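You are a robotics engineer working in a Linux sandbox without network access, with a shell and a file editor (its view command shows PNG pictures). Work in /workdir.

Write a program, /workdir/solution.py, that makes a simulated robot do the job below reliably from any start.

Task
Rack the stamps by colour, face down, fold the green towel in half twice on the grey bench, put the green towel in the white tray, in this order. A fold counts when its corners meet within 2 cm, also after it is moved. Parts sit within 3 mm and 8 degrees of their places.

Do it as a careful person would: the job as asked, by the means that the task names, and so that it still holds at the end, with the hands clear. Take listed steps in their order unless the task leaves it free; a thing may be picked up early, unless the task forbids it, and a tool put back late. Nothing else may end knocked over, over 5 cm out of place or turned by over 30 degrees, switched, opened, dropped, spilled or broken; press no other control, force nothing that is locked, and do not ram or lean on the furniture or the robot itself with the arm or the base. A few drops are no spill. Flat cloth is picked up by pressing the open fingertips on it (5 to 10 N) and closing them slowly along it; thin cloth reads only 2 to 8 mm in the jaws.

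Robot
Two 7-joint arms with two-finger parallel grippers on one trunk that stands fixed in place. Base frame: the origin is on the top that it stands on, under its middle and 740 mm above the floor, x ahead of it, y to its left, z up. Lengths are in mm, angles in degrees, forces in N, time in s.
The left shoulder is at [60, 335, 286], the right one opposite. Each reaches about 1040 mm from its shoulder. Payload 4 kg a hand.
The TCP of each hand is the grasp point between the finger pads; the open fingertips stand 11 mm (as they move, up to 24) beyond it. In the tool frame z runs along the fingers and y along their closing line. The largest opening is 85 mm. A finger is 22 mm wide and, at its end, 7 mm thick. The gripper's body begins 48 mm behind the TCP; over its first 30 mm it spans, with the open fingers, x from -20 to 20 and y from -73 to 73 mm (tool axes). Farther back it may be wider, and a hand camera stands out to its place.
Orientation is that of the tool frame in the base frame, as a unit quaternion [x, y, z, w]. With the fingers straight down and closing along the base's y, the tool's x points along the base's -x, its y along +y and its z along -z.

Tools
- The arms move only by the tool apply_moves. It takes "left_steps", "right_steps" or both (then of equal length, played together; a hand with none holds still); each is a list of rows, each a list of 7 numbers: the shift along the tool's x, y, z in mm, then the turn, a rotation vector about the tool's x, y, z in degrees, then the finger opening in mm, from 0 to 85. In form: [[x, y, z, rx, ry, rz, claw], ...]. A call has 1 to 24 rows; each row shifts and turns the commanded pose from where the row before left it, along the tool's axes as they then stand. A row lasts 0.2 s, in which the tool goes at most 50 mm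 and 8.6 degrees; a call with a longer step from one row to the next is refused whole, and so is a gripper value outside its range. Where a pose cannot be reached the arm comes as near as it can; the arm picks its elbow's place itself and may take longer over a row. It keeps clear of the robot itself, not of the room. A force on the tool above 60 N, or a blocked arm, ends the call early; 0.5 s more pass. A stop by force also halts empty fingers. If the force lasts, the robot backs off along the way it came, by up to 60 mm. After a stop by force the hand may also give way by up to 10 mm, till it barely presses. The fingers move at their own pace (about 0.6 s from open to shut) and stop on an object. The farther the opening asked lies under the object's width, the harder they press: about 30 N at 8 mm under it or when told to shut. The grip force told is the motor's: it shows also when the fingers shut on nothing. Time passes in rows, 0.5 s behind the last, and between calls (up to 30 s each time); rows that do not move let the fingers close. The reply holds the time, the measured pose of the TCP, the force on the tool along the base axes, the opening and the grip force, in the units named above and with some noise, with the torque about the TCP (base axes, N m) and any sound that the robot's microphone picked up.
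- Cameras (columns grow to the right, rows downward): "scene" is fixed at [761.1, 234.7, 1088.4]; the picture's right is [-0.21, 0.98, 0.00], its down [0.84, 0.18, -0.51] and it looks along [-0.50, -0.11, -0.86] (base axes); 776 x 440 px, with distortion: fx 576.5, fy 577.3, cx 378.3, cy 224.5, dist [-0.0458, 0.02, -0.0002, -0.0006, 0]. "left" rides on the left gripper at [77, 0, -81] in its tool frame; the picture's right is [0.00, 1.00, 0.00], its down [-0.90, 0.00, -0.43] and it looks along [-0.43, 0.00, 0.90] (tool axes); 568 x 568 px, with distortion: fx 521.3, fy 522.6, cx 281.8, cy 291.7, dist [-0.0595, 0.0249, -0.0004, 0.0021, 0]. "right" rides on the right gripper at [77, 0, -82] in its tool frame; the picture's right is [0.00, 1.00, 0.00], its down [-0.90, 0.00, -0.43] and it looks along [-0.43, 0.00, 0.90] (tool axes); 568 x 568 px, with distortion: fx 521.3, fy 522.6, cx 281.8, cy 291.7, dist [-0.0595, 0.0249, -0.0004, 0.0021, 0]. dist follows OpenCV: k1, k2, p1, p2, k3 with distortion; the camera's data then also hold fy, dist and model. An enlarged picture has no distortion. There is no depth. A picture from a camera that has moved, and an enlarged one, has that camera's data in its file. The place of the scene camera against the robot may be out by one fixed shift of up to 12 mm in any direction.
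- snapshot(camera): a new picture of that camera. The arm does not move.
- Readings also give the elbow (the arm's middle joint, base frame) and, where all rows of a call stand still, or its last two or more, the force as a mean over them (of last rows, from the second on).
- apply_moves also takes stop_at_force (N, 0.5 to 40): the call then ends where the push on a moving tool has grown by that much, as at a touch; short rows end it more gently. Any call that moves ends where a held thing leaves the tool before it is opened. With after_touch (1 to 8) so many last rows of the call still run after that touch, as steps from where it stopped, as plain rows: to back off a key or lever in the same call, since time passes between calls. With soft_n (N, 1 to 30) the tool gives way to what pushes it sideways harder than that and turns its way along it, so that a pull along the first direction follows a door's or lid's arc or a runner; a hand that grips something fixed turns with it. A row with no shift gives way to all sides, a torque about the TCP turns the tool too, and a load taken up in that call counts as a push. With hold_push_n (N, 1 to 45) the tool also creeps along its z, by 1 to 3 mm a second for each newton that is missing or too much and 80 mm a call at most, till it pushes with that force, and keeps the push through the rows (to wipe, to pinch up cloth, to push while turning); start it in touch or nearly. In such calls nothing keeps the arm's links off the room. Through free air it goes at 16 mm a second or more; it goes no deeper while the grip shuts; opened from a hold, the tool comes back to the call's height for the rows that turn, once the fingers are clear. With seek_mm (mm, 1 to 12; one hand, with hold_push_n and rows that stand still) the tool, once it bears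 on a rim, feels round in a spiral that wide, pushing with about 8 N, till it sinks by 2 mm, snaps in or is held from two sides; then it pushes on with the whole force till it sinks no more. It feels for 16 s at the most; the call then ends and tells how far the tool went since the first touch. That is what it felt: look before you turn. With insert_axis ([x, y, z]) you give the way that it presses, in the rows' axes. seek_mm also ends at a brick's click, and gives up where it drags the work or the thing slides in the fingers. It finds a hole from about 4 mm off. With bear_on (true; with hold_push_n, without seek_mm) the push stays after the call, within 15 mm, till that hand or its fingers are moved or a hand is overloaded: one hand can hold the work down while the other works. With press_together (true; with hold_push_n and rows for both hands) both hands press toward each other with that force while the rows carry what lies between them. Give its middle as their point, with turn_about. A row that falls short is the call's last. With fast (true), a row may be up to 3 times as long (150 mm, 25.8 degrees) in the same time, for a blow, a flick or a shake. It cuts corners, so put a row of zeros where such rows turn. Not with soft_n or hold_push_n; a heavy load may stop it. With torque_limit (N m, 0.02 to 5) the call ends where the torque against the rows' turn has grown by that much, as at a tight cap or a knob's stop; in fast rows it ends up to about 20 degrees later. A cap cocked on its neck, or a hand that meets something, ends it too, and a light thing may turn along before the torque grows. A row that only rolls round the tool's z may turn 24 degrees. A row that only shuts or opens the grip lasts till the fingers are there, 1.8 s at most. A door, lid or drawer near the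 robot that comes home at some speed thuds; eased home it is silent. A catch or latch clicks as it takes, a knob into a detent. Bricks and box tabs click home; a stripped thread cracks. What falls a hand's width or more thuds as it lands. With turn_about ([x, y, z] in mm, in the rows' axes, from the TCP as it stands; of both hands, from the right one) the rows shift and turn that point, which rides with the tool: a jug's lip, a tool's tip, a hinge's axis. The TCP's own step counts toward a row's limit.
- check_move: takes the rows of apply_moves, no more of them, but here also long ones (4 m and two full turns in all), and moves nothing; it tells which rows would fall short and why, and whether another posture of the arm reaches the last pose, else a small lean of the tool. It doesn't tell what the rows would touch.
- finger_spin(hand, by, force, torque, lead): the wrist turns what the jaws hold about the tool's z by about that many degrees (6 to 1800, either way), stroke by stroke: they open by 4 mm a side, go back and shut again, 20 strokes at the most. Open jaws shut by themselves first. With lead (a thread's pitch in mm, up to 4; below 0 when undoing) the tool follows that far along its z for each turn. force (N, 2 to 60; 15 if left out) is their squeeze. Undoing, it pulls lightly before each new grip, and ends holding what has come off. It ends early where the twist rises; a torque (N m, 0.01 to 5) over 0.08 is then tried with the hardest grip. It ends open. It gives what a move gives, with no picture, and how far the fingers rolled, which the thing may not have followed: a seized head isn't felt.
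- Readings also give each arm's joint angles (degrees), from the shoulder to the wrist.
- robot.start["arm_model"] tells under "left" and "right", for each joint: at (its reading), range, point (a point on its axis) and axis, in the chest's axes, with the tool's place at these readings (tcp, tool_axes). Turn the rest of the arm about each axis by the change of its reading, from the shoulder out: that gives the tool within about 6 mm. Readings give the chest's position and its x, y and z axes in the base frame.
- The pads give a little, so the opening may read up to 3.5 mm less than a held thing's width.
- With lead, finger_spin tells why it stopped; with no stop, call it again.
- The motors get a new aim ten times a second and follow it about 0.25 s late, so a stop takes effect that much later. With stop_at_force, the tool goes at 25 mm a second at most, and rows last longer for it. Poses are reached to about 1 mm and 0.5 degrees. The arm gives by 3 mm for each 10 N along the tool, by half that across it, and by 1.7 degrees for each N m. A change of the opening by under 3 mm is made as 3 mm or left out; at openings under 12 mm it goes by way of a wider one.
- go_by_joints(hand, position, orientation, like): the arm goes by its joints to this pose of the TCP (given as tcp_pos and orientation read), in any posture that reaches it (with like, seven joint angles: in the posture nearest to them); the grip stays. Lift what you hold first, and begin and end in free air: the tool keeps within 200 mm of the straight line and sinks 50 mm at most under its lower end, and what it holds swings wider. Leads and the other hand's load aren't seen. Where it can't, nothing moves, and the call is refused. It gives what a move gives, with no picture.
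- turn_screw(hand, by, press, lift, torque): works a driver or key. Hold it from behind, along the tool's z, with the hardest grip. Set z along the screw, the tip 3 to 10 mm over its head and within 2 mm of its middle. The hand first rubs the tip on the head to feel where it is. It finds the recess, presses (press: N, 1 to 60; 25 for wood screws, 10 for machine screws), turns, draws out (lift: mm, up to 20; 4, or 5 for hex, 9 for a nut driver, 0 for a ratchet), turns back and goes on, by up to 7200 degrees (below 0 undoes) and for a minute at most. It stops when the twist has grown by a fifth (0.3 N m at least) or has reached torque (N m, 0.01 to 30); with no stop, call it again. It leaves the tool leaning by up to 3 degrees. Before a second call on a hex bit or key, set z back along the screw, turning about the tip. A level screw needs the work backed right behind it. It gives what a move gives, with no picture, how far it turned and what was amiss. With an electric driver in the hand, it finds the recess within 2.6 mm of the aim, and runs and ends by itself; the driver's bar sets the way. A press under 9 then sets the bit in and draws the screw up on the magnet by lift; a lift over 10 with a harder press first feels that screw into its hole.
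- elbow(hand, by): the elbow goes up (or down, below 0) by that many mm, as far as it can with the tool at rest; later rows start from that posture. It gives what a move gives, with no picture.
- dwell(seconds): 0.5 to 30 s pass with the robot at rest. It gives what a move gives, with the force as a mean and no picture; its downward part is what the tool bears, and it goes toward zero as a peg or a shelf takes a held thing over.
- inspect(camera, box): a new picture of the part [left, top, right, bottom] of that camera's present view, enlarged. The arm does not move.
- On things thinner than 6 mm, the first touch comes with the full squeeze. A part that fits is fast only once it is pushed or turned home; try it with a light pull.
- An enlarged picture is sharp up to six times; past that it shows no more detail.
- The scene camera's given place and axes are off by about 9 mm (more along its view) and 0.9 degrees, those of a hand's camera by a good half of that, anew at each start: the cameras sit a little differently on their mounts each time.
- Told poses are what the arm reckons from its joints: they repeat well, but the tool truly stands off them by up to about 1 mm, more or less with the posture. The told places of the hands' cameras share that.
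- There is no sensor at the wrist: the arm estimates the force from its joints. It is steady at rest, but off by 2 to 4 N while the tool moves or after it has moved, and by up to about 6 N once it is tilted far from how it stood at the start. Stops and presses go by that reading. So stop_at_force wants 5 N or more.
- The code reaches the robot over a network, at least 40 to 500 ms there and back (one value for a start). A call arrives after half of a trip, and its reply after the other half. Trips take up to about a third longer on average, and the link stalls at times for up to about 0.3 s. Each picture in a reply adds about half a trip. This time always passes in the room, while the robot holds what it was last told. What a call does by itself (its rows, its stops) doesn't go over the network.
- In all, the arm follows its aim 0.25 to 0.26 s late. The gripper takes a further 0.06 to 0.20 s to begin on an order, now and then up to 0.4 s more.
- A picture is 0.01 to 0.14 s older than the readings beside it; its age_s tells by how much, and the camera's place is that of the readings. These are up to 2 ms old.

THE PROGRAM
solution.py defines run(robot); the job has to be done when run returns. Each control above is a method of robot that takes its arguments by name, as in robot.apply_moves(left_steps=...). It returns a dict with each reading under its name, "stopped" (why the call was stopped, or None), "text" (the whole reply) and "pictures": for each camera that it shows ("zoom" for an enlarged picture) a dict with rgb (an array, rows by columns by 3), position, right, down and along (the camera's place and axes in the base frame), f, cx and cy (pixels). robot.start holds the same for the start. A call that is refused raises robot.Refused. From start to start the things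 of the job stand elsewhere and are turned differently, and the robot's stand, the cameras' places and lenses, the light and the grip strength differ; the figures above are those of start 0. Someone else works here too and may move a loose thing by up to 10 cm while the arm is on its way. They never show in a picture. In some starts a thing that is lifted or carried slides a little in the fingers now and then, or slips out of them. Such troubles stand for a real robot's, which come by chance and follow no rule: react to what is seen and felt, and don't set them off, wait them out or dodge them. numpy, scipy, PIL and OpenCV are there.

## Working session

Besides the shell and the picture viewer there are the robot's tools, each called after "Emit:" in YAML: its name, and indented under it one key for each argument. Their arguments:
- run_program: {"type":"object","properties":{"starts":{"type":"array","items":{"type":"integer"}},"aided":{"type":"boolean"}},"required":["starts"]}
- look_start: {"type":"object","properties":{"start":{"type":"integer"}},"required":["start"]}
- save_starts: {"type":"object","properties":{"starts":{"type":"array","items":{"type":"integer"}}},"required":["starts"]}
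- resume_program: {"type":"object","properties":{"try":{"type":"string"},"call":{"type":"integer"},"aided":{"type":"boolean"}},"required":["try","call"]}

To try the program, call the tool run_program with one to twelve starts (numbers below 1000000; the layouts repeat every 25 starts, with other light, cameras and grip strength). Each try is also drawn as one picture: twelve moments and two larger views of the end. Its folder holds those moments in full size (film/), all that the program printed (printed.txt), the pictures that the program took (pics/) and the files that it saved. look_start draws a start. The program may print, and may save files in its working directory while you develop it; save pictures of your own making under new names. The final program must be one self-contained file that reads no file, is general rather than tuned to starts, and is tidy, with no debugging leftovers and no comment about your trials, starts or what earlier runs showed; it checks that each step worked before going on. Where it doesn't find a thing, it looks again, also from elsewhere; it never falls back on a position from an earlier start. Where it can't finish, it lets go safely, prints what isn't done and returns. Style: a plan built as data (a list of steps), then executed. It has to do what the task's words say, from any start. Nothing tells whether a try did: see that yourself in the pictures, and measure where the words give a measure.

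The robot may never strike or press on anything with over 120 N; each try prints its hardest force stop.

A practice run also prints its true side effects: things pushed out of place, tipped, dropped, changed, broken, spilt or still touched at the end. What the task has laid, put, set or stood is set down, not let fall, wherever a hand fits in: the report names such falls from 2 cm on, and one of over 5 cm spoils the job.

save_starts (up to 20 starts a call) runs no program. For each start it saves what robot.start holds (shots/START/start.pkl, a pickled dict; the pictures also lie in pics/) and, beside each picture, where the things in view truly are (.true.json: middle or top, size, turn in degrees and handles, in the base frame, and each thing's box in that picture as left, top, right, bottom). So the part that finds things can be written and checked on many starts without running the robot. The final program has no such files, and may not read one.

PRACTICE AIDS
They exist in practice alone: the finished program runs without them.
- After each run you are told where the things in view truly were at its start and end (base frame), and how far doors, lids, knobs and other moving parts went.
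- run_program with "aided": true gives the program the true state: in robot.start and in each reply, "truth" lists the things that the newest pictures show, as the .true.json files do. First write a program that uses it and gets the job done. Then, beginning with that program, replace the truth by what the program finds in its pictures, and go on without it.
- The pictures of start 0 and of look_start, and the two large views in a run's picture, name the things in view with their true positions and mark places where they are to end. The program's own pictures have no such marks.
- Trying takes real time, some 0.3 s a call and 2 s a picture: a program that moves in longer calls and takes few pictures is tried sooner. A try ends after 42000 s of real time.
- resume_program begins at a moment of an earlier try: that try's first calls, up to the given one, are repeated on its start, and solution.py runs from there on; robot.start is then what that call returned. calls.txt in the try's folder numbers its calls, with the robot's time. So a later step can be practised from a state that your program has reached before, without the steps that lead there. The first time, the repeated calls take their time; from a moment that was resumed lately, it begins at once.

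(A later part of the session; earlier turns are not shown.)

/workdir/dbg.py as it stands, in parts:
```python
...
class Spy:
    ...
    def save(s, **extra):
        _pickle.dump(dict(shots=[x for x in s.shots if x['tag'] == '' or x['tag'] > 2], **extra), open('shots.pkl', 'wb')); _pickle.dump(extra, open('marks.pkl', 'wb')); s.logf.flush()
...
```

Emit:
run_program:
  starts: [400,401,402,403,404,405,406,407,408,409,410,411]
  aided: false

```text
start 400: the program ran to its end; ended at 787 s after 495 calls; force stops 0; side effects: none; picture: runs/080_start400/film.png
truly, at the start (base frame, mm): red clay stamp middle [395.0, -85.0, 25.0], turned 113.0 degrees; orange clay stamp middle [279.0, -160.0, 25.0], turned 35.0 degrees; yellow clay stamp middle [426.0, -265.0, 25.0], turned 19.0 degrees; green clay stamp middle [268.0, -88.0, 25.0], turned 104.0 degrees; blue clay stamp middle [289.0, -46.0, 25.0], turned -169.0 degrees; purple clay stamp middle [271.0, -237.0, 25.0], turned -82.0 degrees; pink clay stamp middle [353.0, -228.0, 25.0], turned -128.0 degrees; white clay stamp middle [188.0, -277.0, 25.0], turned -42.0 degrees; black clay stamp middle [217.0, 8.0, 25.0], turned 40.0 degrees; green towel middle [178.0, 152.0, 19.0], its own corners [[239.0, 262.0, 1.0], [172.0, 189.0, 1.0], [37.0, 133.0, 14.0], [115.0, 54.0, 1.0]], 22% lying open; towel tray top [250.0, 510.0, 4.0], turned 90.0 degrees; white tray middle [250.0, 510.0, 15.0], turned 90.0 degrees
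truly, at the end (base frame, mm): red clay stamp middle [96.0, -214.0, 33.0], turned 68.0 degrees; orange clay stamp middle [96.0, -169.0, 33.0], turned 35.0 degrees; yellow clay stamp middle [96.0, -126.0, 33.0], turned 34.0 degrees; green clay stamp middle [140.0, -213.0, 33.0], turned 134.0 degrees; blue clay stamp middle [141.0, -169.0, 33.0], turned -164.0 degrees; purple clay stamp middle [140.0, -125.0, 33.0], turned -82.0 degrees; pink clay stamp middle [184.0, -214.0, 33.0], turned -127.0 degrees; white clay stamp middle [184.0, -169.0, 33.0], turned -42.0 degrees; black clay stamp middle [183.0, -126.0, 33.0], turned 129.0 degrees; green towel middle [259.0, 507.0, 8.0], its own corners [[332.0, 601.0, 7.0], [327.0, 600.0, 6.0], [325.0, 603.0, 5.0], [326.0, 599.0, 11.0]], 26% lying open; grey bench top [100.0, 150.0, 0.0], turned 90.0 degrees; towel tray top [250.0, 510.0, 4.0], turned 90.0 degrees; white tray middle [250.0, 510.0, 15.0], turned 90.0 degrees

start 401: the program ran to its end; ended at 820 s after 482 calls; force stops 0; side effects: none; picture: runs/080_start401/film.png
truly, at the start (base frame, mm): red clay stamp middle [403.0, -49.0, 25.0], turned 134.0 degrees; orange clay stamp middle [259.0, -208.0, 25.0], turned 92.0 degrees; yellow clay stamp middle [366.0, 11.0, 25.0], turned 42.0 degrees; green clay stamp middle [241.0, -1.0, 25.0], turned 2.0 degrees; blue clay stamp middle [218.0, -195.0, 25.0], turned 61.0 degrees; purple clay stamp middle [208.0, -254.0, 25.0], turned -117.0 degrees; pink clay stamp middle [372.0, -186.0, 25.0], turned 98.0 degrees; white clay stamp middle [261.0, -287.0, 25.0], turned -95.0 degrees; black clay stamp middle [304.0, -25.0, 25.0], turned -47.0 degrees; green towel middle [219.0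, 165.0, 16.0], its own corners [[335.0, 195.0, 1.0], [240.0, 190.0, 1.0], [84.0, 241.0, 1.0], [115.0, 91.0, 1.0]], 25% lying open; grey bench top [100.0, 150.0, 0.0], turned 90.0 degrees; towel tray top [250.0, 510.0, 4.0], turned 90.0 degrees; white tray middle [250.0, 510.0, 15.0], turned 90.0 degrees
truly, at the end (base frame, mm): red clay stamp middle [96.0, -213.0, 33.0], turned 90.0 degrees; orange clay stamp middle [96.0, -171.0, 33.0], turned 107.0 degrees; yellow clay stamp middle [97.0, -126.0, 33.0], turned 42.0 degrees; green clay stamp middle [140.0, -214.0, 33.0], turned 106.0 degrees; blue clay stamp middle [140.0, -170.0, 33.0], turned 60.0 degrees; purple clay stamp middle [141.0, -126.0, 33.0], turned -132.0 degrees; pink clay stamp middle [184.0, -213.0, 33.0], turned 98.0 degrees; white clay stamp middle [185.0, -170.0, 33.0], turned -80.0 degrees; black clay stamp middle [184.0, -126.0, 33.0], turned -48.0 degrees; green towel middle [258.0, 507.0, 8.0], its own corners [[328.0, 599.0, 12.0], [326.0, 601.0, 5.0], [333.0, 599.0, 8.0], [332.0, 598.0, 10.0]], 27% lying open; grey bench top [100.0, 150.0, 0.0], turned 90.0 degrees; towel tray top [250.0, 510.0, 4.0], turned 90.0 degrees; white tray middle [250.0, 510.0, 15.0], turned 90.0 degrees

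start 402: the program ran to its end; ended at 1036 s after 601 calls; force stops 0; side effects: none; picture: runs/080_start402/film.png
truly, at the start (base frame, mm): red clay stamp middle [369.0, -4.0, 25.0], turned -71.0 degrees; orange clay stamp middle [207.0, -249.0, 25.0], turned -179.0 degrees; yellow clay stamp middle [292.0, -328.0, 25.0], turned 81.0 degrees; green clay stamp middle [294.0, -65.0, 25.0], turned 174.0 degrees; blue clay stamp middle [223.0, -165.0, 25.0], turned 61.0 degrees; purple clay stamp middle [262.0, -270.0, 25.0], turned 137.0 degrees; pink clay stamp middle [315.0, -395.0, 25.0], turned 68.0 degrees; white clay stamp middle [346.0, -259.0, 25.0], turned -18.0 degrees; black clay stamp middle [242.0, -42.0, 25.0], turned -14.0 degrees; green towel middle [132.0, 188.0, 20.0], its own corners [[221.0, 278.0, 1.0], [135.0, 227.0, 1.0], [-5.0, 208.0, 1.0], [129.0, 86.0, 1.0]], 26% lying open; towel tray top [250.0, 510.0, 4.0], turned 90.0 degrees
truly, at the end (base frame, mm): red clay stamp middle [96.0, -214.0, 33.0], turned -132.0 degrees; orange clay stamp middle [96.0, -169.0, 33.0], turned -164.0 degrees; yellow clay stamp middle [97.0, -126.0, 33.0], turned 96.0 degrees; green clay stamp middle [139.0, -214.0, 33.0], turned -77.0 degrees; blue clay stamp middle [141.0, -169.0, 33.0], turned 56.0 degrees; purple clay stamp middle [141.0, -126.0, 33.0], turned 122.0 degrees; pink clay stamp middle [183.0, -214.0, 33.0], turned -52.0 degrees; white clay stamp middle [184.0, -170.0, 33.0], turned -48.0 degrees; black clay stamp middle [185.0, -126.0, 33.0], turned 0.0 degrees; green towel middle [263.0, 509.0, 8.0], its own corners [[329.0, 604.0, 5.0], [332.0, 601.0, 9.0], [339.0, 598.0, 7.0], [330.0, 603.0, 7.0]],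 26% lying open; towel tray top [250.0, 510.0, 4.0], turned 90.0 degrees; white tray middle [250.0, 510.0, 15.0], turned 90.0 degrees
take the opposite corner: stopped in row 24 (right hand): the held thing left the tool; the commanded pose is now the measured one
take the towel by a short side: stopped in row 6 (left hand): the held thing left the tool; the commanded pose is now the measured one

start 403: the program ran to its end; ended at 785 s after 477 calls; force stops 0; side effects: none; picture: runs/080_start403/film.png
truly, at the start (base frame, mm): red clay stamp middle [371.0, -33.0, 25.0], turned -100.0 degrees; orange clay stamp middle [188.0, -269.0, 25.0], turned -143.0 degrees; yellow clay stamp middle [309.0, -105.0, 25.0], turned -117.0 degrees; green clay stamp middle [246.0, 41.0, 25.0], turned -135.0 degrees; blue clay stamp middle [248.0, -110.0, 25.0], turned 21.0 degrees; purple clay stamp middle [346.0, -204.0, 25.0], turned 56.0 degrees; pink clay stamp middle [338.0, -390.0, 25.0], turned 59.0 degrees; white clay stamp middle [240.0, -380.0, 25.0], turned -108.0 degrees; black clay stamp middle [242.0, -228.0, 25.0], turned -169.0 degrees; green towel middle [134.0, 170.0, 21.0], its own corners [[207.0, 275.0, 1.0], [110.0, 201.0, 2.0], [-6.0, 146.0, 15.0], [120.0, 37.0, 1.0]], 25% lying open; towel tray top [250.0, 510.0, 4.0], turned 90.0 degrees
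truly, at the end (base frame, mm): red clay stamp middle [96.0, -214.0, 33.0], turned -55.0 degrees; orange clay stamp middle [96.0, -170.0, 33.0], turned -129.0 degrees; yellow clay stamp middle [96.0, -126.0, 33.0], turned -133.0 degrees; green clay stamp middle [139.0, -214.0, 33.0], turned -30.0 degrees; blue clay stamp middle [140.0, -170.0, 33.0], turned 36.0 degrees; purple clay stamp middle [139.0, -126.0, 33.0], turned 55.0 degrees; pink clay stamp middle [184.0, -215.0, 33.0], turned -61.0 degrees; white clay stamp middle [184.0, -171.0, 33.0], turned 161.0 degrees; black clay stamp middle [184.0, -126.0, 33.0], turned -168.0 degrees; green towel middle [258.0, 509.0, 8.0], its own corners [[330.0, 601.0, 13.0], [331.0, 601.0, 6.0], [330.0, 603.0, 5.0], [325.0, 605.0, 12.0]], 27% lying open; towel tray top [250.0, 510.0, 4.0], turned 90.0 degrees; white tray middle [250.0, 510.0, 15.0], turned 90.0 degrees

start 404: the program ran to its end; ended at 938 s after 504 calls; force stops 0; side effects: none; picture: runs/080_start404/film.png
truly, at the start (base frame, mm): red clay stamp middle [376.0, 12.0, 25.0], turned 13.0 degrees; orange clay stamp middle [278.0, -166.0, 25.0], turned 81.0 degrees; yellow clay stamp middle [414.0, -240.0, 25.0], turned -143.0 degrees; green clay stamp middle [301.0, -48.0, 25.0], turned -25.0 degrees; blue clay stamp middle [180.0, -36.0, 25.0], turned -168.0 degrees; purple clay stamp middle [267.0, -259.0, 25.0], turned -41.0 degrees; pink clay stamp middle [355.0, -327.0, 25.0], turned 160.0 degrees; white clay stamp middle [366.0, -237.0, 25.0], turned 83.0 degrees; black clay stamp middle [362.0, -69.0, 25.0], turned 8.0 degrees; green towel middle [213.0, 193.0, 18.0], its own corners [[279.0, 290.0, 1.0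], [212.0, 219.0, 1.0], [74.0, 160.0, 1.0], [266.0, 92.0, 1.0]], 24% lying open; grey bench top [100.0, 150.0, 0.0], turned 90.0 degrees; towel tray top [250.0, 510.0, 4.0], turned 90.0 degrees
truly, at the end (base frame, mm): red clay stamp middle [96.0, -214.0, 33.0], turned -49.0 degrees; orange clay stamp middle [97.0, -169.0, 33.0], turned 81.0 degrees; yellow clay stamp middle [96.0, -125.0, 33.0], turned -143.0 degrees; green clay stamp middle [141.0, -214.0, 33.0], turned 81.0 degrees; blue clay stamp middle [140.0, -169.0, 33.0], turned -152.0 degrees; purple clay stamp middle [140.0, -125.0, 33.0], turned -56.0 degrees; pink clay stamp middle [184.0, -213.0, 33.0], turned 54.0 degrees; white clay stamp middle [184.0, -171.0, 33.0], turned 98.0 degrees; black clay stamp middle [183.0, -126.0, 33.0], turned 7.0 degrees; green towel middle [266.0, 505.0, 8.0], its own corners [[338.0, 598.0, 10.0], [332.0, 600.0, 5.0], [332.0, 599.0, 7.0], [343.0, 590.0, 9.0]], 27% lying open; grey bench top [100.0, 150.0, 0.0], turned 90.0 degrees; towel tray top [250.0, 510.0, 4.0], turned 90.0 degrees; white tray middle [250.0, 510.0, 15.0], turned 90.0 degrees

start 405: the program ran to its end; ended at 907 s after 555 calls; force stops 0; side effects: none; picture: runs/080_start405/film.png
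truly, at the start (base frame, mm): red clay stamp middle [407.0, -3.0, 25.0], turned 10.0 degrees; orange clay stamp middle [205.0, -285.0, 25.0], turned -101.0 degrees; yellow clay stamp middle [303.0, -49.0, 25.0], turned -159.0 degrees; green clay stamp middle [208.0, -75.0, 25.0], turned -123.0 degrees; blue clay stamp middle [253.0, -256.0, 25.0], turned 63.0 degrees; purple clay stamp middle [272.0, -113.0, 25.0], turned 91.0 degrees; pink clay stamp middle [386.0, -247.0, 25.0], turned 60.0 degrees; white clay stamp middle [287.0, -352.0, 25.0], turned 21.0 degrees; black clay stamp middle [387.0, -99.0, 25.0], turned 131.0 degrees; green towel middle [183.0, 141.0, 22.0], its own corners [[296.0, 192.0, 1.0], [171.0, 183.0, 1.0], [41.0, 182.0, 1.0], [108.0, 52.0, 1.0]], 23% lying open; grey bench top [100.0, 150.0, 0.0], turned 90.0 degrees; towel tray top [250.0, 510.0, 4.0], turned 90.0 degrees
truly, at the end (base frame, mm): red clay stamp middle [96.0, -214.0, 33.0], turned -50.0 degrees; orange clay stamp middle [96.0, -170.0, 33.0], turned -101.0 degrees; yellow clay stamp middle [97.0, -125.0, 33.0], turned -159.0 degrees; green clay stamp middle [141.0, -214.0, 33.0], turned -123.0 degrees; blue clay stamp middle [141.0, -169.0, 33.0], turned 64.0 degrees; purple clay stamp middle [140.0, -125.0, 33.0], turned 76.0 degrees; pink clay stamp middle [184.0, -214.0, 33.0], turned 60.0 degrees; white clay stamp middle [185.0, -170.0, 33.0], turned 36.0 degrees; black clay stamp middle [185.0, -126.0, 33.0], turned 131.0 degrees; green towel middle [259.0, 508.0, 8.0], its own corners [[331.0, 602.0, 6.0], [324.0, 603.0, 10.0], [333.0, 601.0, 9.0], [330.0, 597.0, 7.0]], 25% lying open; grey bench top [100.0, 150.0, 0.0], turned 90.0 degrees; towel tray top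 [250.0, 510.0, 4.0], turned 90.0 degrees; white tray middle [250.0, 510.0, 15.0], turned 90.0 degrees
lay half of the towel down: a corner of the towel is rolled up

start 406: the program ran to its end; ended at 1629 s after 917 calls; force stops 0; side effects: none; picture: runs/080_start406/film.png
truly, at the start (base frame, mm): red clay stamp middle [399.0, -126.0, 25.0], turned 4.0 degrees; orange clay stamp middle [211.0, -328.0, 25.0], turned 97.0 degrees; yellow clay stamp middle [414.0, -191.0, 25.0], turned -132.0 degrees; green clay stamp middle [323.0, -8.0, 25.0], turned 172.0 degrees; blue clay stamp middle [228.0, -150.0, 25.0], turned 124.0 degrees; purple clay stamp middle [245.0, -205.0, 25.0], turned 102.0 degrees; pink clay stamp middle [333.0, -214.0, 25.0], turned 137.0 degrees; white clay stamp middle [242.0, -255.0, 25.0], turned 84.0 degrees; black clay stamp middle [276.0, -149.0, 25.0], turned 72.0 degrees; green towel middle [182.0, 167.0, 20.0], its own corners [[273.0, 261.0, 1.0], [187.0, 207.0, 1.0], [37.0, 146.0, 1.0], [216.0, 10.0, 1.0]], 31% lying open; grey bench top [100.0, 150.0, 0.0], turned 90.0 degrees; towel tray top [250.0, 510.0, 4.0], turned 90.0 degrees
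truly, at the end (base frame, mm): red clay stamp middle [96.0, -215.0, 33.0], turned -27.0 degrees; orange clay stamp middle [95.0, -170.0, 33.0], turned 112.0 degrees; yellow clay stamp middle [96.0, -127.0, 33.0], turned -127.0 degrees; green clay stamp middle [140.0, -215.0, 33.0], turned -167.0 degrees; blue clay stamp middle [140.0, -171.0, 33.0], turned 124.0 degrees; purple clay stamp middle [140.0, -126.0, 33.0], turned 87.0 degrees; pink clay stamp middle [184.0, -215.0, 33.0], turned 122.0 degrees; white clay stamp middle [184.0, -170.0, 33.0], turned 100.0 degrees; black clay stamp middle [184.0, -126.0, 33.0], turned -28.0 degrees; green towel middle [260.0, 506.0, 8.0], its own corners [[333.0, 599.0, 12.0], [332.0, 601.0, 11.0], [329.0, 601.0, 5.0], [321.0, 599.0, 17.0]], 27% lying open; grey bench top [100.0, 150.0, 0.0], turned 90.0 degrees; towel tray top [250.0, 510.0, 4.0], turned 90.0 degrees; white tray middle [250.0, 510.0, 15.0], turned 90.0 degrees
lay half of the towel down: a corner of the towel is rolled up
check the first fold: the towel's corners do not meet
lay half of the towel down: a corner of the towel is rolled up
lay half of the towel down: a corner of the towel is rolled up
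lay half of the towel down: a corner of the towel is rolled up
find the towel's flat side: the towel does not lie flat

start 407: the program ran to its end; ended at 841 s after 490 calls; force stops 0; side effects: none; picture: runs/080_start407/film.png
truly, at the start (base frame, mm): red clay stamp middle [385.0, -158.0, 25.0], turned -11.0 degrees; orange clay stamp middle [305.0, -275.0, 25.0], turned 25.0 degrees; yellow clay stamp middle [352.0, -202.0, 25.0], turned 179.0 degrees; green clay stamp middle [277.0, 1.0, 25.0], turned -112.0 degrees; blue clay stamp middle [264.0, -126.0, 25.0], turned -81.0 degrees; purple clay stamp middle [222.0, -287.0, 25.0], turned 157.0 degrees; pink clay stamp middle [432.0, -317.0, 25.0], turned 180.0 degrees; white clay stamp middle [364.0, -313.0, 25.0], turned -45.0 degrees; black clay stamp middle [399.0, -104.0, 25.0], turned 91.0 degrees; green towel middle [218.0, 164.0, 20.0], its own corners [[330.0, 208.0, 1.0], [239.0, 188.0, 1.0], [93.0, 228.0, 1.0], [229.0, 60.0, 1.0]], 25% lying open; towel tray top [250.0, 510.0, 4.0], turned 90.0 degrees
truly, at the end (base frame, mm): red clay stamp middle [95.0, -214.0, 33.0], turned -26.0 degrees; orange clay stamp middle [96.0, -171.0, 33.0], turned 40.0 degrees; yellow clay stamp middle [96.0, -127.0, 33.0], turned 179.0 degrees; green clay stamp middle [140.0, -215.0, 33.0], turned -7.0 degrees; blue clay stamp middle [141.0, -170.0, 33.0], turned -81.0 degrees; purple clay stamp middle [139.0, -126.0, 33.0], turned 142.0 degrees; pink clay stamp middle [184.0, -215.0, 33.0], turned 60.0 degrees; white clay stamp middle [184.0, -170.0, 33.0], turned -30.0 degrees; black clay stamp middle [185.0, -126.0, 33.0], turned 1.0 degrees; green towel middle [261.0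, 507.0, 8.0], its own corners [[333.0, 600.0, 10.0], [329.0, 601.0, 6.0], [327.0, 603.0, 5.0], [329.0, 599.0, 11.0]], 26% lying open; grey bench top [100.0, 150.0, 0.0], turned 90.0 degrees; towel tray top [250.0, 510.0, 4.0], turned 90.0 degrees; white tray middle [250.0, 510.0, 15.0], turned 90.0 degrees

start 408: the program ran to its end; ended at 1009 s after 531 calls; force stops 0; side effects: none; picture: runs/080_start408/film.png
truly, at the start (base frame, mm): red clay stamp middle [276.0, 43.0, 25.0], turned 140.0 degrees; orange clay stamp middle [145.0, -313.0, 25.0], turned -144.0 degrees; yellow clay stamp middle [377.0, -142.0, 25.0], turned 73.0 degrees; green clay stamp middle [220.0, -27.0, 25.0], turned -33.0 degrees; blue clay stamp middle [235.0, -145.0, 25.0], turned 164.0 degrees; purple clay stamp middle [294.0, -156.0, 25.0], turned 120.0 degrees; pink clay stamp middle [367.0, -225.0, 25.0], turned -128.0 degrees; white clay stamp middle [249.0, -292.0, 25.0], turned 108.0 degrees; black clay stamp middle [221.0, -74.0, 25.0], turned -73.0 degrees; green towel middle [113.0, 172.0, 20.0], its own corners [[229.0, 218.0, 1.0], [136.0, 203.0, 1.0], [-22.0, 244.0, 1.0], [31.0, 55.0, 1.0]], 28% lying open; grey bench top [100.0, 150.0, 0.0], turned 90.0 degrees; towel tray top [250.0, 510.0, 4.0], turned 90.0 degrees; white tray middle [250.0, 510.0, 15.0], turned 90.0 degrees
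truly, at the end (base frame, mm): red clay stamp middle [95.0, -214.0, 33.0], turned -175.0 degrees; orange clay stamp middle [96.0, -170.0, 33.0], turned -159.0 degrees; green clay stamp middle [139.0, -214.0, 33.0], turned 71.0 degrees; blue clay stamp middle [139.0, -170.0, 33.0], turned 164.0 degrees; purple clay stamp middle [140.0, -126.0, 33.0], turned 121.0 degrees; pink clay stamp middle [185.0, -215.0, 33.0], turned -127.0 degrees; white clay stamp middle [184.0, -171.0, 33.0], turned 109.0 degrees; black clay stamp middle [183.0, -127.0, 33.0], turned -73.0 degrees; green towel middle [257.0, 508.0, 8.0], its own corners [[331.0, 601.0, 11.0], [327.0, 597.0, 8.0], [327.0, 602.0, 5.0], [322.0, 605.0, 11.0]], 27% lying open; grey bench top [100.0, 150.0, 0.0], turned 90.0 degrees; towel tray top [250.0, 510.0, 4.0], turned 90.0 degrees; white tray middle [250.0, 510.0, 15.0], turned 90.0 degrees

start 409: the program ran to its end; ended at 1433 s after 733 calls; force stops 0; side effects: none; picture: runs/080_start409/film.png
truly, at the start (base frame, mm): red clay stamp middle [332.0, 25.0, 25.0], turned 160.0 degrees; orange clay stamp middle [249.0, -235.0, 25.0], turned -136.0 degrees; yellow clay stamp middle [356.0, -112.0, 25.0], turned -110.0 degrees; green clay stamp middle [219.0, -13.0, 25.0], turned 124.0 degrees; blue clay stamp middle [248.0, -94.0, 25.0], turned 84.0 degrees; purple clay stamp middle [294.0, -176.0, 25.0], turned -26.0 degrees; pink clay stamp middle [411.0, -188.0, 25.0], turned 112.0 degrees; white clay stamp middle [240.0, -182.0, 25.0], turned 115.0 degrees; black clay stamp middle [361.0, 83.0, 25.0], turned 168.0 degrees; green towel middle [166.0, 168.0, 19.0], its own corners [[277.0, 230.0, 1.0], [161.0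, 210.0, 2.0], [15.0, 207.0, 1.0], [135.0, 27.0, 1.0]], 35% lying open; towel tray top [250.0, 510.0, 4.0], turned 90.0 degrees; white tray middle [250.0, 510.0, 15.0], turned 90.0 degrees
truly, at the end (base frame, mm): red clay stamp middle [96.0, -214.0, 33.0], turned 100.0 degrees; orange clay stamp middle [96.0, -171.0, 33.0], turned -136.0 degrees; yellow clay stamp middle [96.0, -125.0, 33.0], turned -109.0 degrees; green clay stamp middle [140.0, -214.0, 33.0], turned -131.0 degrees; blue clay stamp middle [140.0, -170.0, 33.0], turned 100.0 degrees; purple clay stamp middle [141.0, -126.0, 33.0], turned -41.0 degrees; pink clay stamp middle [185.0, -214.0, 33.0], turned 112.0 degrees; white clay stamp middle [184.0, -169.0, 33.0], turned 115.0 degrees; black clay stamp middle [185.0, -126.0, 33.0], turned -102.0 degrees; green towel middle [263.0, 506.0, 8.0], its own corners [[334.0, 599.0, 14.0], [329.0, 604.0, 7.0], [332.0, 602.0, 9.0], [340.0, 592.0, 7.0]], 27% lying open; grey bench top [100.0, 150.0, 0.0], turned 90.0 degrees; towel tray top [250.0, 510.0, 4.0], turned 90.0 degrees; white tray middle [250.0, 510.0, 15.0], turned 90.0 degrees
lay half of the towel down: a corner of the towel is rolled up
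lay half of the towel down: a corner of the towel is rolled up
find the towel's flat side: the towel does not lie flat

start 410: the program ran to its end; ended at 994 s after 509 calls; force stops 0; side effects: none; picture: runs/080_start410/film.png
truly, at the start (base frame, mm): red clay stamp middle [310.0, -48.0, 25.0], turned -168.0 degrees; orange clay stamp middle [193.0, -314.0, 25.0], turned -82.0 degrees; yellow clay stamp middle [378.0, -194.0, 25.0], turned 91.0 degrees; green clay stamp middle [319.0, 44.0, 25.0], turned 88.0 degrees; blue clay stamp middle [249.0, -154.0, 25.0], turned -64.0 degrees; purple clay stamp middle [262.0, -314.0, 25.0], turned -5.0 degrees; pink clay stamp middle [421.0, -192.0, 25.0], turned -44.0 degrees; white clay stamp middle [330.0, -189.0, 25.0], turned 93.0 degrees; black clay stamp middle [388.0, -42.0, 25.0], turned -158.0 degrees; green towel middle [150.0, 173.0, 21.0], its own corners [[242.0, 264.0, 1.0], [156.0, 212.0, 1.0], [1.0, 138.0, 1.0], [200.0, 54.0, 1.0]], 28% lying open; towel tray top [250.0, 510.0, 4.0], turned 90.0 degrees
truly, at the end (base frame, mm): red clay stamp middle [96.0, -214.0, 33.0], turned -48.0 degrees; orange clay stamp middle [95.0, -170.0, 33.0], turned -94.0 degrees; yellow clay stamp middle [96.0, -127.0, 33.0], turned 77.0 degrees; green clay stamp middle [140.0, -215.0, 33.0], turned 103.0 degrees; blue clay stamp middle [140.0, -169.0, 33.0], turned -64.0 degrees; purple clay stamp middle [140.0, -127.0, 33.0], turned -16.0 degrees; pink clay stamp middle [184.0, -215.0, 33.0], turned -44.0 degrees; white clay stamp middle [184.0, -171.0, 33.0], turned 108.0 degrees; black clay stamp middle [184.0, -127.0, 33.0], turned -158.0 degrees; green towel middle [259.0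, 504.0, 8.0], its own corners [[332.0, 599.0, 8.0], [332.0, 600.0, 7.0], [328.0, 599.0, 5.0], [326.0, 598.0, 10.0]], 26% lying open; grey bench top [100.0, 150.0, 0.0], turned 90.0 degrees; towel tray top [250.0, 510.0, 4.0], turned 90.0 degrees; white tray middle [250.0, 510.0, 15.0], turned 90.0 degrees

start 411: the program ran to its end; ended at 774 s after 501 calls; force stops 0; side effects: none; picture: runs/080_start411/film.png
truly, at the start (base frame, mm): red clay stamp middle [379.0, 22.0, 25.0], turned 39.0 degrees; orange clay stamp middle [219.0, -219.0, 25.0], turned 178.0 degrees; yellow clay stamp middle [418.0, -142.0, 25.0], turned 92.0 degrees; green clay stamp middle [225.0, 56.0, 25.0], turned 176.0 degrees; blue clay stamp middle [243.0, -175.0, 25.0], turned 122.0 degrees; purple clay stamp middle [286.0, -94.0, 25.0], turned 87.0 degrees; pink clay stamp middle [306.0, -178.0, 25.0], turned -109.0 degrees; white clay stamp middle [226.0, -129.0, 25.0], turned -160.0 degrees; black clay stamp middle [272.0, -17.0, 25.0], turned 20.0 degrees; green towel middle [122.0, 140.0, 19.0], its own corners [[227.0, 203.0, 1.0], [135.0, 174.0, 1.0], [-5.0, 187.0, 1.0], [126.0, 10.0, 1.0]], 28% lying open; towel tray top [250.0, 510.0, 4.0], turned 90.0 degrees; white tray middle [250.0, 510.0, 15.0], turned 90.0 degrees
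truly, at the end (base frame, mm): red clay stamp middle [96.0, -213.0, 33.0], turned -20.0 degrees; orange clay stamp middle [95.0, -170.0, 33.0], turned 163.0 degrees; yellow clay stamp middle [97.0, -125.0, 33.0], turned 91.0 degrees; green clay stamp middle [140.0, -214.0, 33.0], turned -168.0 degrees; blue clay stamp middle [140.0, -169.0, 33.0], turned 137.0 degrees; purple clay stamp middle [141.0, -126.0, 33.0], turned 74.0 degrees; pink clay stamp middle [184.0, -214.0, 33.0], turned -124.0 degrees; white clay stamp middle [183.0, -170.0, 33.0], turned -161.0 degrees; black clay stamp middle [184.0, -125.0, 33.0], turned 19.0 degrees; green towel middle [263.0, 509.0, 8.0], its own corners [[335.0, 603.0, 8.0], [329.0, 603.0, 7.0], [329.0, 606.0, 5.0], [327.0, 603.0, 10.0]], 26% lying open; grey bench top [100.0, 150.0, 0.0], turned 90.0 degrees; towel tray top [250.0, 510.0, 4.0], turned 90.0 degrees; white tray middle [250.0, 510.0, 15.0], turned 90.0 degrees
```

```bash
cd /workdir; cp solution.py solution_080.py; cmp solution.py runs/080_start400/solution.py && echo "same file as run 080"
python3 - <<'EOF'
import numpy as np
C={400:[[332,601,7],[327,600,6],[325,603,5],[326,599,11]],401:[[328,599,12],[326,601,5],[333,599,8],[332,598,10]],402:[[329,604,5],[332,601,9],[339,598,7],[330,603,7]],403:[[330,601,13],[331,601,6],[330,603,5],[325,605,12]],404:[[338,598,10],[332,600,5],[332,599,7],[343,590,9]],405:[[331,602,6],[324,603,10],[333,601,9],[330,597,7]],406:[[333,599,12],[332,601,11],[329,601,5],[321,599,17]],407:[[333,600,10],[329,601,6],[327,603,5],[329,599,11]],408:[[331,601,11],[327,597,8],[327,602,5],[322,605,11]],409:[[334,599,14],[329,604,7],[332,602,9],[340,592,7]],410:[[332,599,8],[332,600,7],[328,599,5],[326,598,10]],411:[[335,603,8],[329,603,7],[329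,606,5],[327,603,10]]}
for k,c in C.items():
    c=np.array(c); print(k, round(np.linalg.norm(c[:,None]-c,axis=2).max(),1))
EOF
for d in runs/080*; do echo "$d: $(wc -l < $d/printed.txt) lines printed, not done: $(grep -c 'not done' $d/printed.txt)"; done; ls runs/080_start408 runs/080_start408/film; cat raw.py
```

```text
same file as run 080
400 7.5
401 8.4
402 11.8
403 9.4
404 15.4
405 9.3
406 14.6
407 8.4
408 9.9
409 16.3
410 7.0
411 8.2
runs/080_start400: 0 lines printed, not done: 0
runs/080_start401: 0 lines printed, not done: 0
runs/080_start402: 2 lines printed, not done: 0
runs/080_start403: 0 lines printed, not done: 0
runs/080_start404: 0 lines printed, not done: 0
runs/080_start405: 1 lines printed, not done: 0
runs/080_start406: 6 lines printed, not done: 0
runs/080_start407: 0 lines printed, not done: 0
runs/080_start408: 0 lines printed, not done: 0
runs/080_start409: 3 lines printed, not done: 0
runs/080_start410: 0 lines printed, not done: 0
runs/080_start411: 0 lines printed, not done: 0
runs/080_start408:
calls.txt
film
film.png
pics
printed.txt
solution.py

runs/080_start408/film:
00_0s.png
01_36s.png
02_92s.png
03_132s.png
04_187s.png
05_290s.png
06_400s.png
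07_616s.png
08_658s.png
09_749s.png
10_912s.png
11_1009s.png
# raw.py cols size 062/209:n,n-m ... (negative n = counted from the end): tiles a final build's own pictures
import sys,glob,os
from PIL import Image,ImageDraw
a=sys.argv; c,s=int(a[1]),int(a[2]); ims=[]
for spec in a[3:]:
    r,ns=spec.split(':'); fs=sorted(glob.glob(f"/workdir/runs/{r.replace('/','_start')}/pics/*.png"),key=lambda f:int(os.path.basename(f).split('_')[0])); fs=[f for f in fs if 'scene' not in f]
    num=lambda f:int(os.path.basename(f).split('_')[0])
    for n in ns.split(','):
        if n[0]=='e': lo,hi=(n[1:].split('-')*2)[:2]; sel=fs[len(fs)-int(lo):len(fs)-int(hi)+1]
        else: lo,hi=(n.split('-')*2)[:2]; sel=[f for f in fs if int(lo)<=num(f)<=int(hi)]
        for f in sel: im=Image.open(f).convert('RGB'); im.thumbnail((s,s)); ImageDraw.Draw(im).text((4,4),f'{r[-3:]} {os.path.basename(f)[:-4]}',fill=(255,0,0)); ims.append(im)
M=Image.new('RGB',(c*s,s*((len(ims)+c-1)//c)))
for k,i in enumerate(ims): M.paste(i,((k%c)*s,(k//c)*s))
M.save('/workdir/view/a.png')
```

View /workdir/runs/080_start408/film.png

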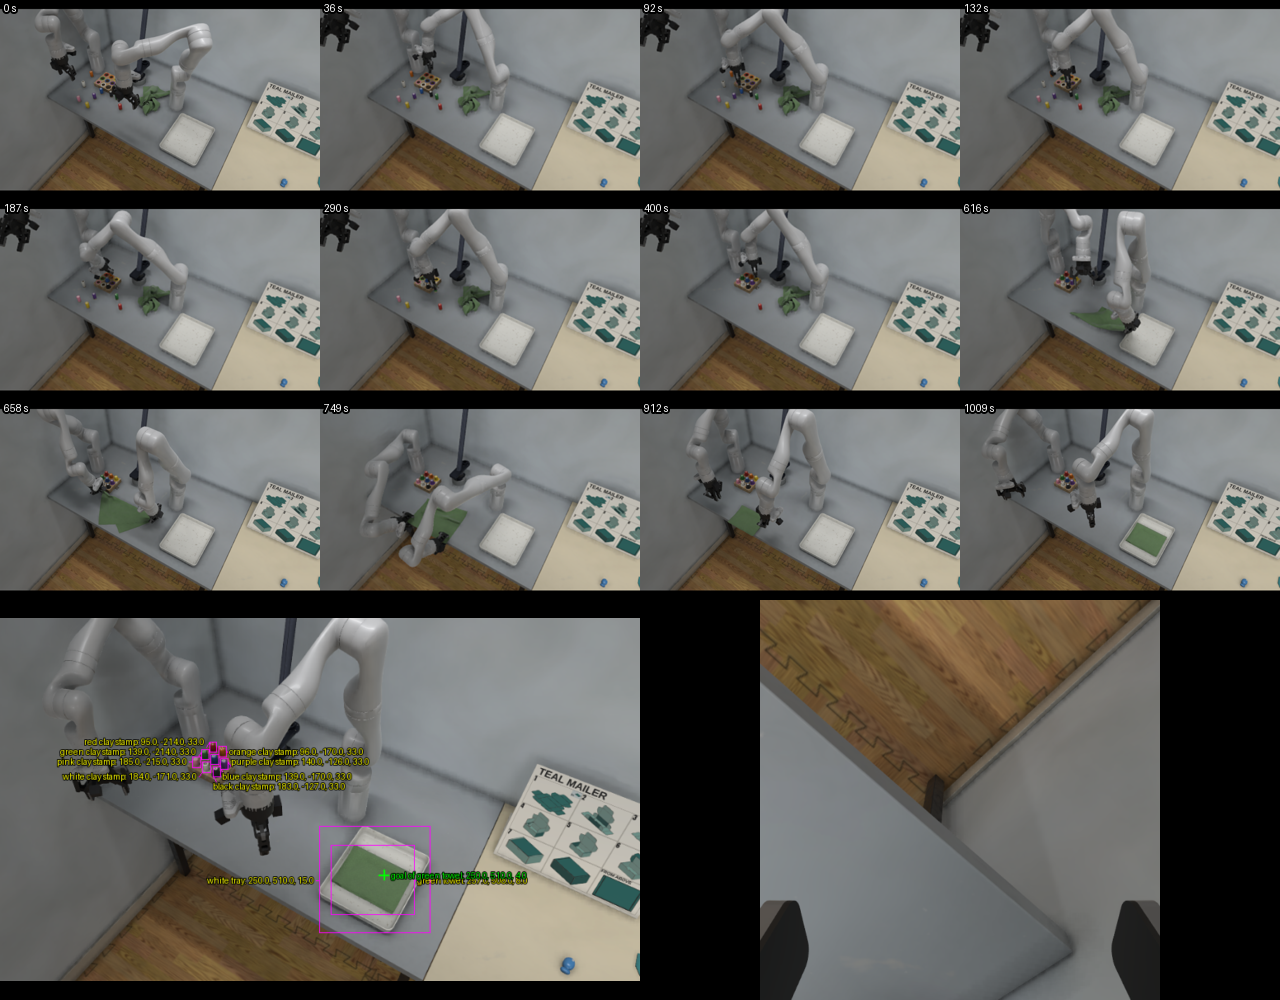

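```bash
cd /workdir && python3 - <<'EOF'
import glob,os,json,numpy as np
from PIL import Image,ImageDraw
num=lambda f:int(os.path.basename(f).split('_')[0])
def px(d,P):
    v=np.array(P,float)-d['position']; z=v@d['along']; return d['cx']+d['f']*(v@d['right'])/z, d['cy']+d['f']*(v@d['down'])/z, d['f']/z
M=Image.new('RGB',(4*440,3*260+260))
for k,r in enumerate(sorted(glob.glob('runs/080_start*'))):
    f=sorted(glob.glob(r+'/film/*.png'))[-1]; im=Image.open(f).convert('RGB'); im.thumbnail((440,260)); ImageDraw.Draw(im).text((4,4),r[-3:],fill=(255,0,0)); M.paste(im,((k%4)*440,(k//4)*260))
fs=sorted(glob.glob('runs/080_start408/pics/*scene.png'),key=num)[-4:]
for k,f in enumerate(fs):
    d=json.load(open(f[:-4]+'.json')); u,v,s=px(d,(140,-170,40)); R=130*s
    im=Image.open(f).convert('RGB').crop((u-R*1.7,v-R,u+R*1.7,v+R)).resize((440,260),Image.BICUBIC); ImageDraw.Draw(im).text((4,4),'408 '+os.path.basename(f),fill=(255,0,0)); M.paste(im,(k*440,780))
M.save('view/a.png')
EOF
```

```text
(no output)
```

View /workdir/view/a.png

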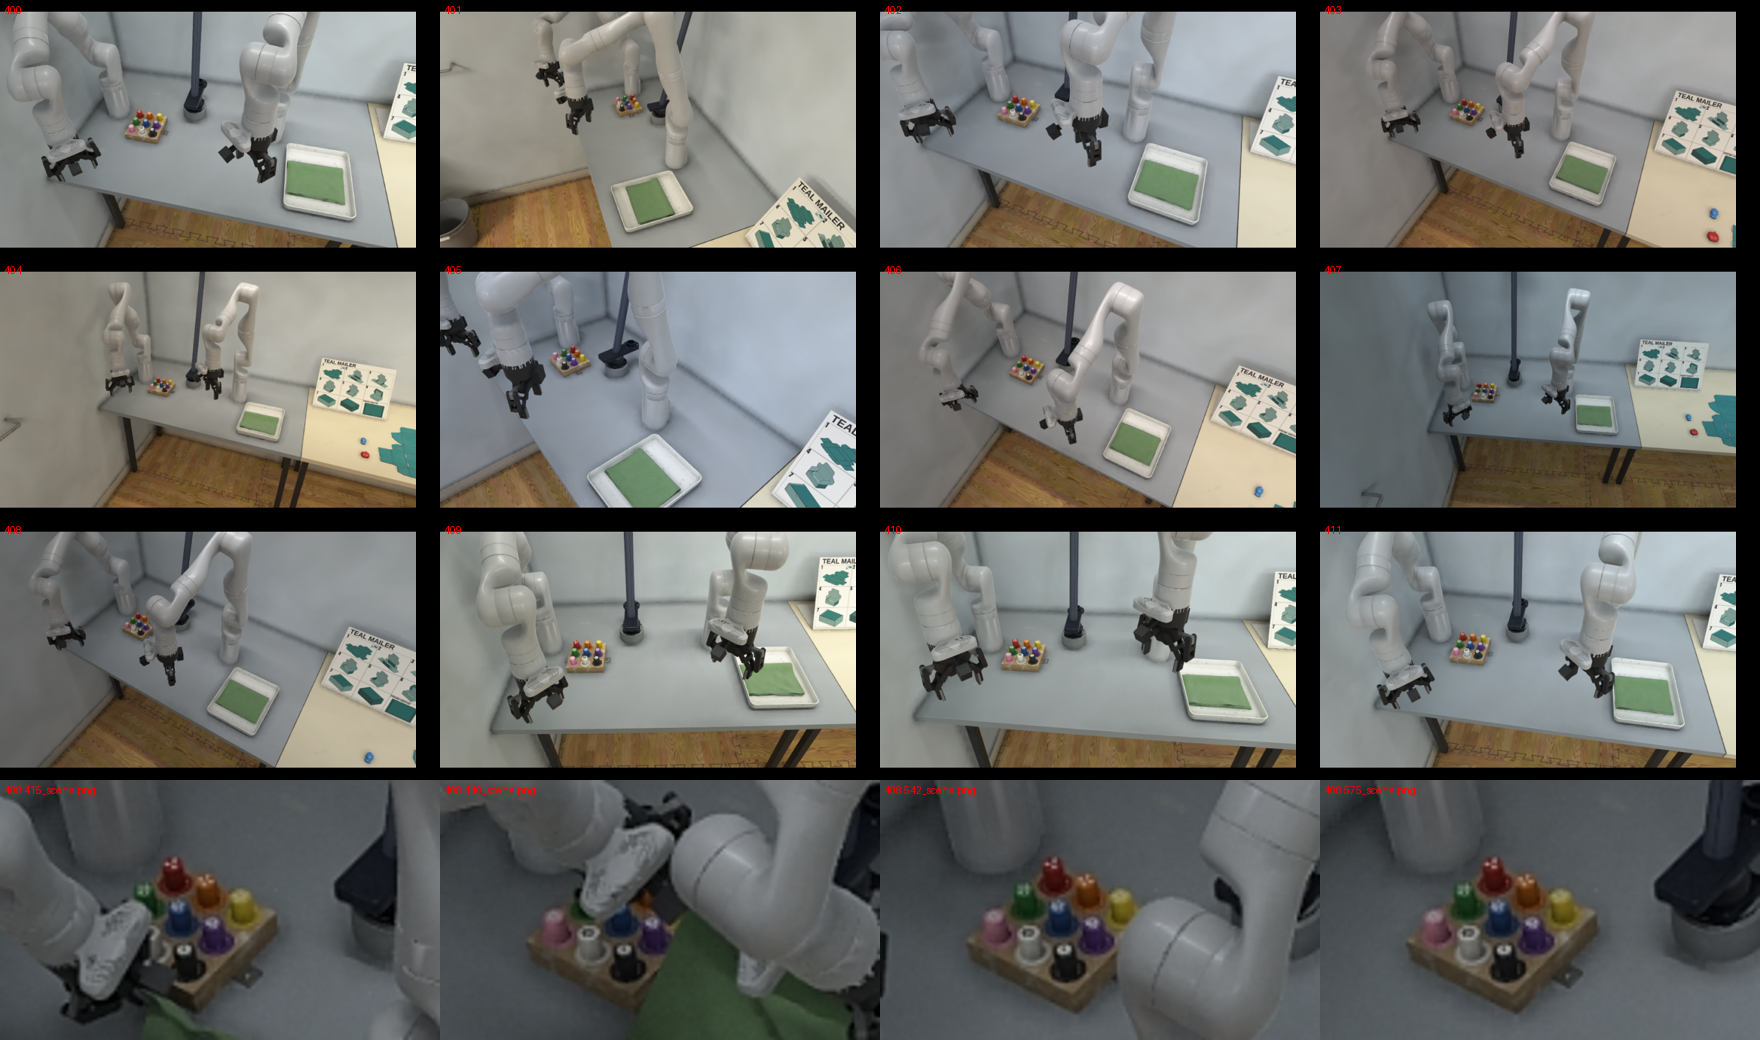

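```bash
cd /workdir && cmp solution.py solution_080.py && echo "identical to the tried file" && python3 -c "import ast;ast.parse(open('solution.py').read());print('parses')" && wc -l solution.py && grep -nE "^(import|from) " solution.py; echo '--- file access / truth / debug leftovers:'; grep -nE "open\(|imread|imwrite|np\.load|np\.save|pickle|truth|DEBUG|\.save\(" solution.py || echo none
```

```text
identical to the tried file
parses
1734 solution.py
2:import copy
3:import itertools
4:from collections import namedtuple
6:import cv2
7:import numpy as np
8:from scipy import ndimage, optimize
9:from scipy.spatial.transform import Rotation
--- file access / truth / debug leftovers:
none
```

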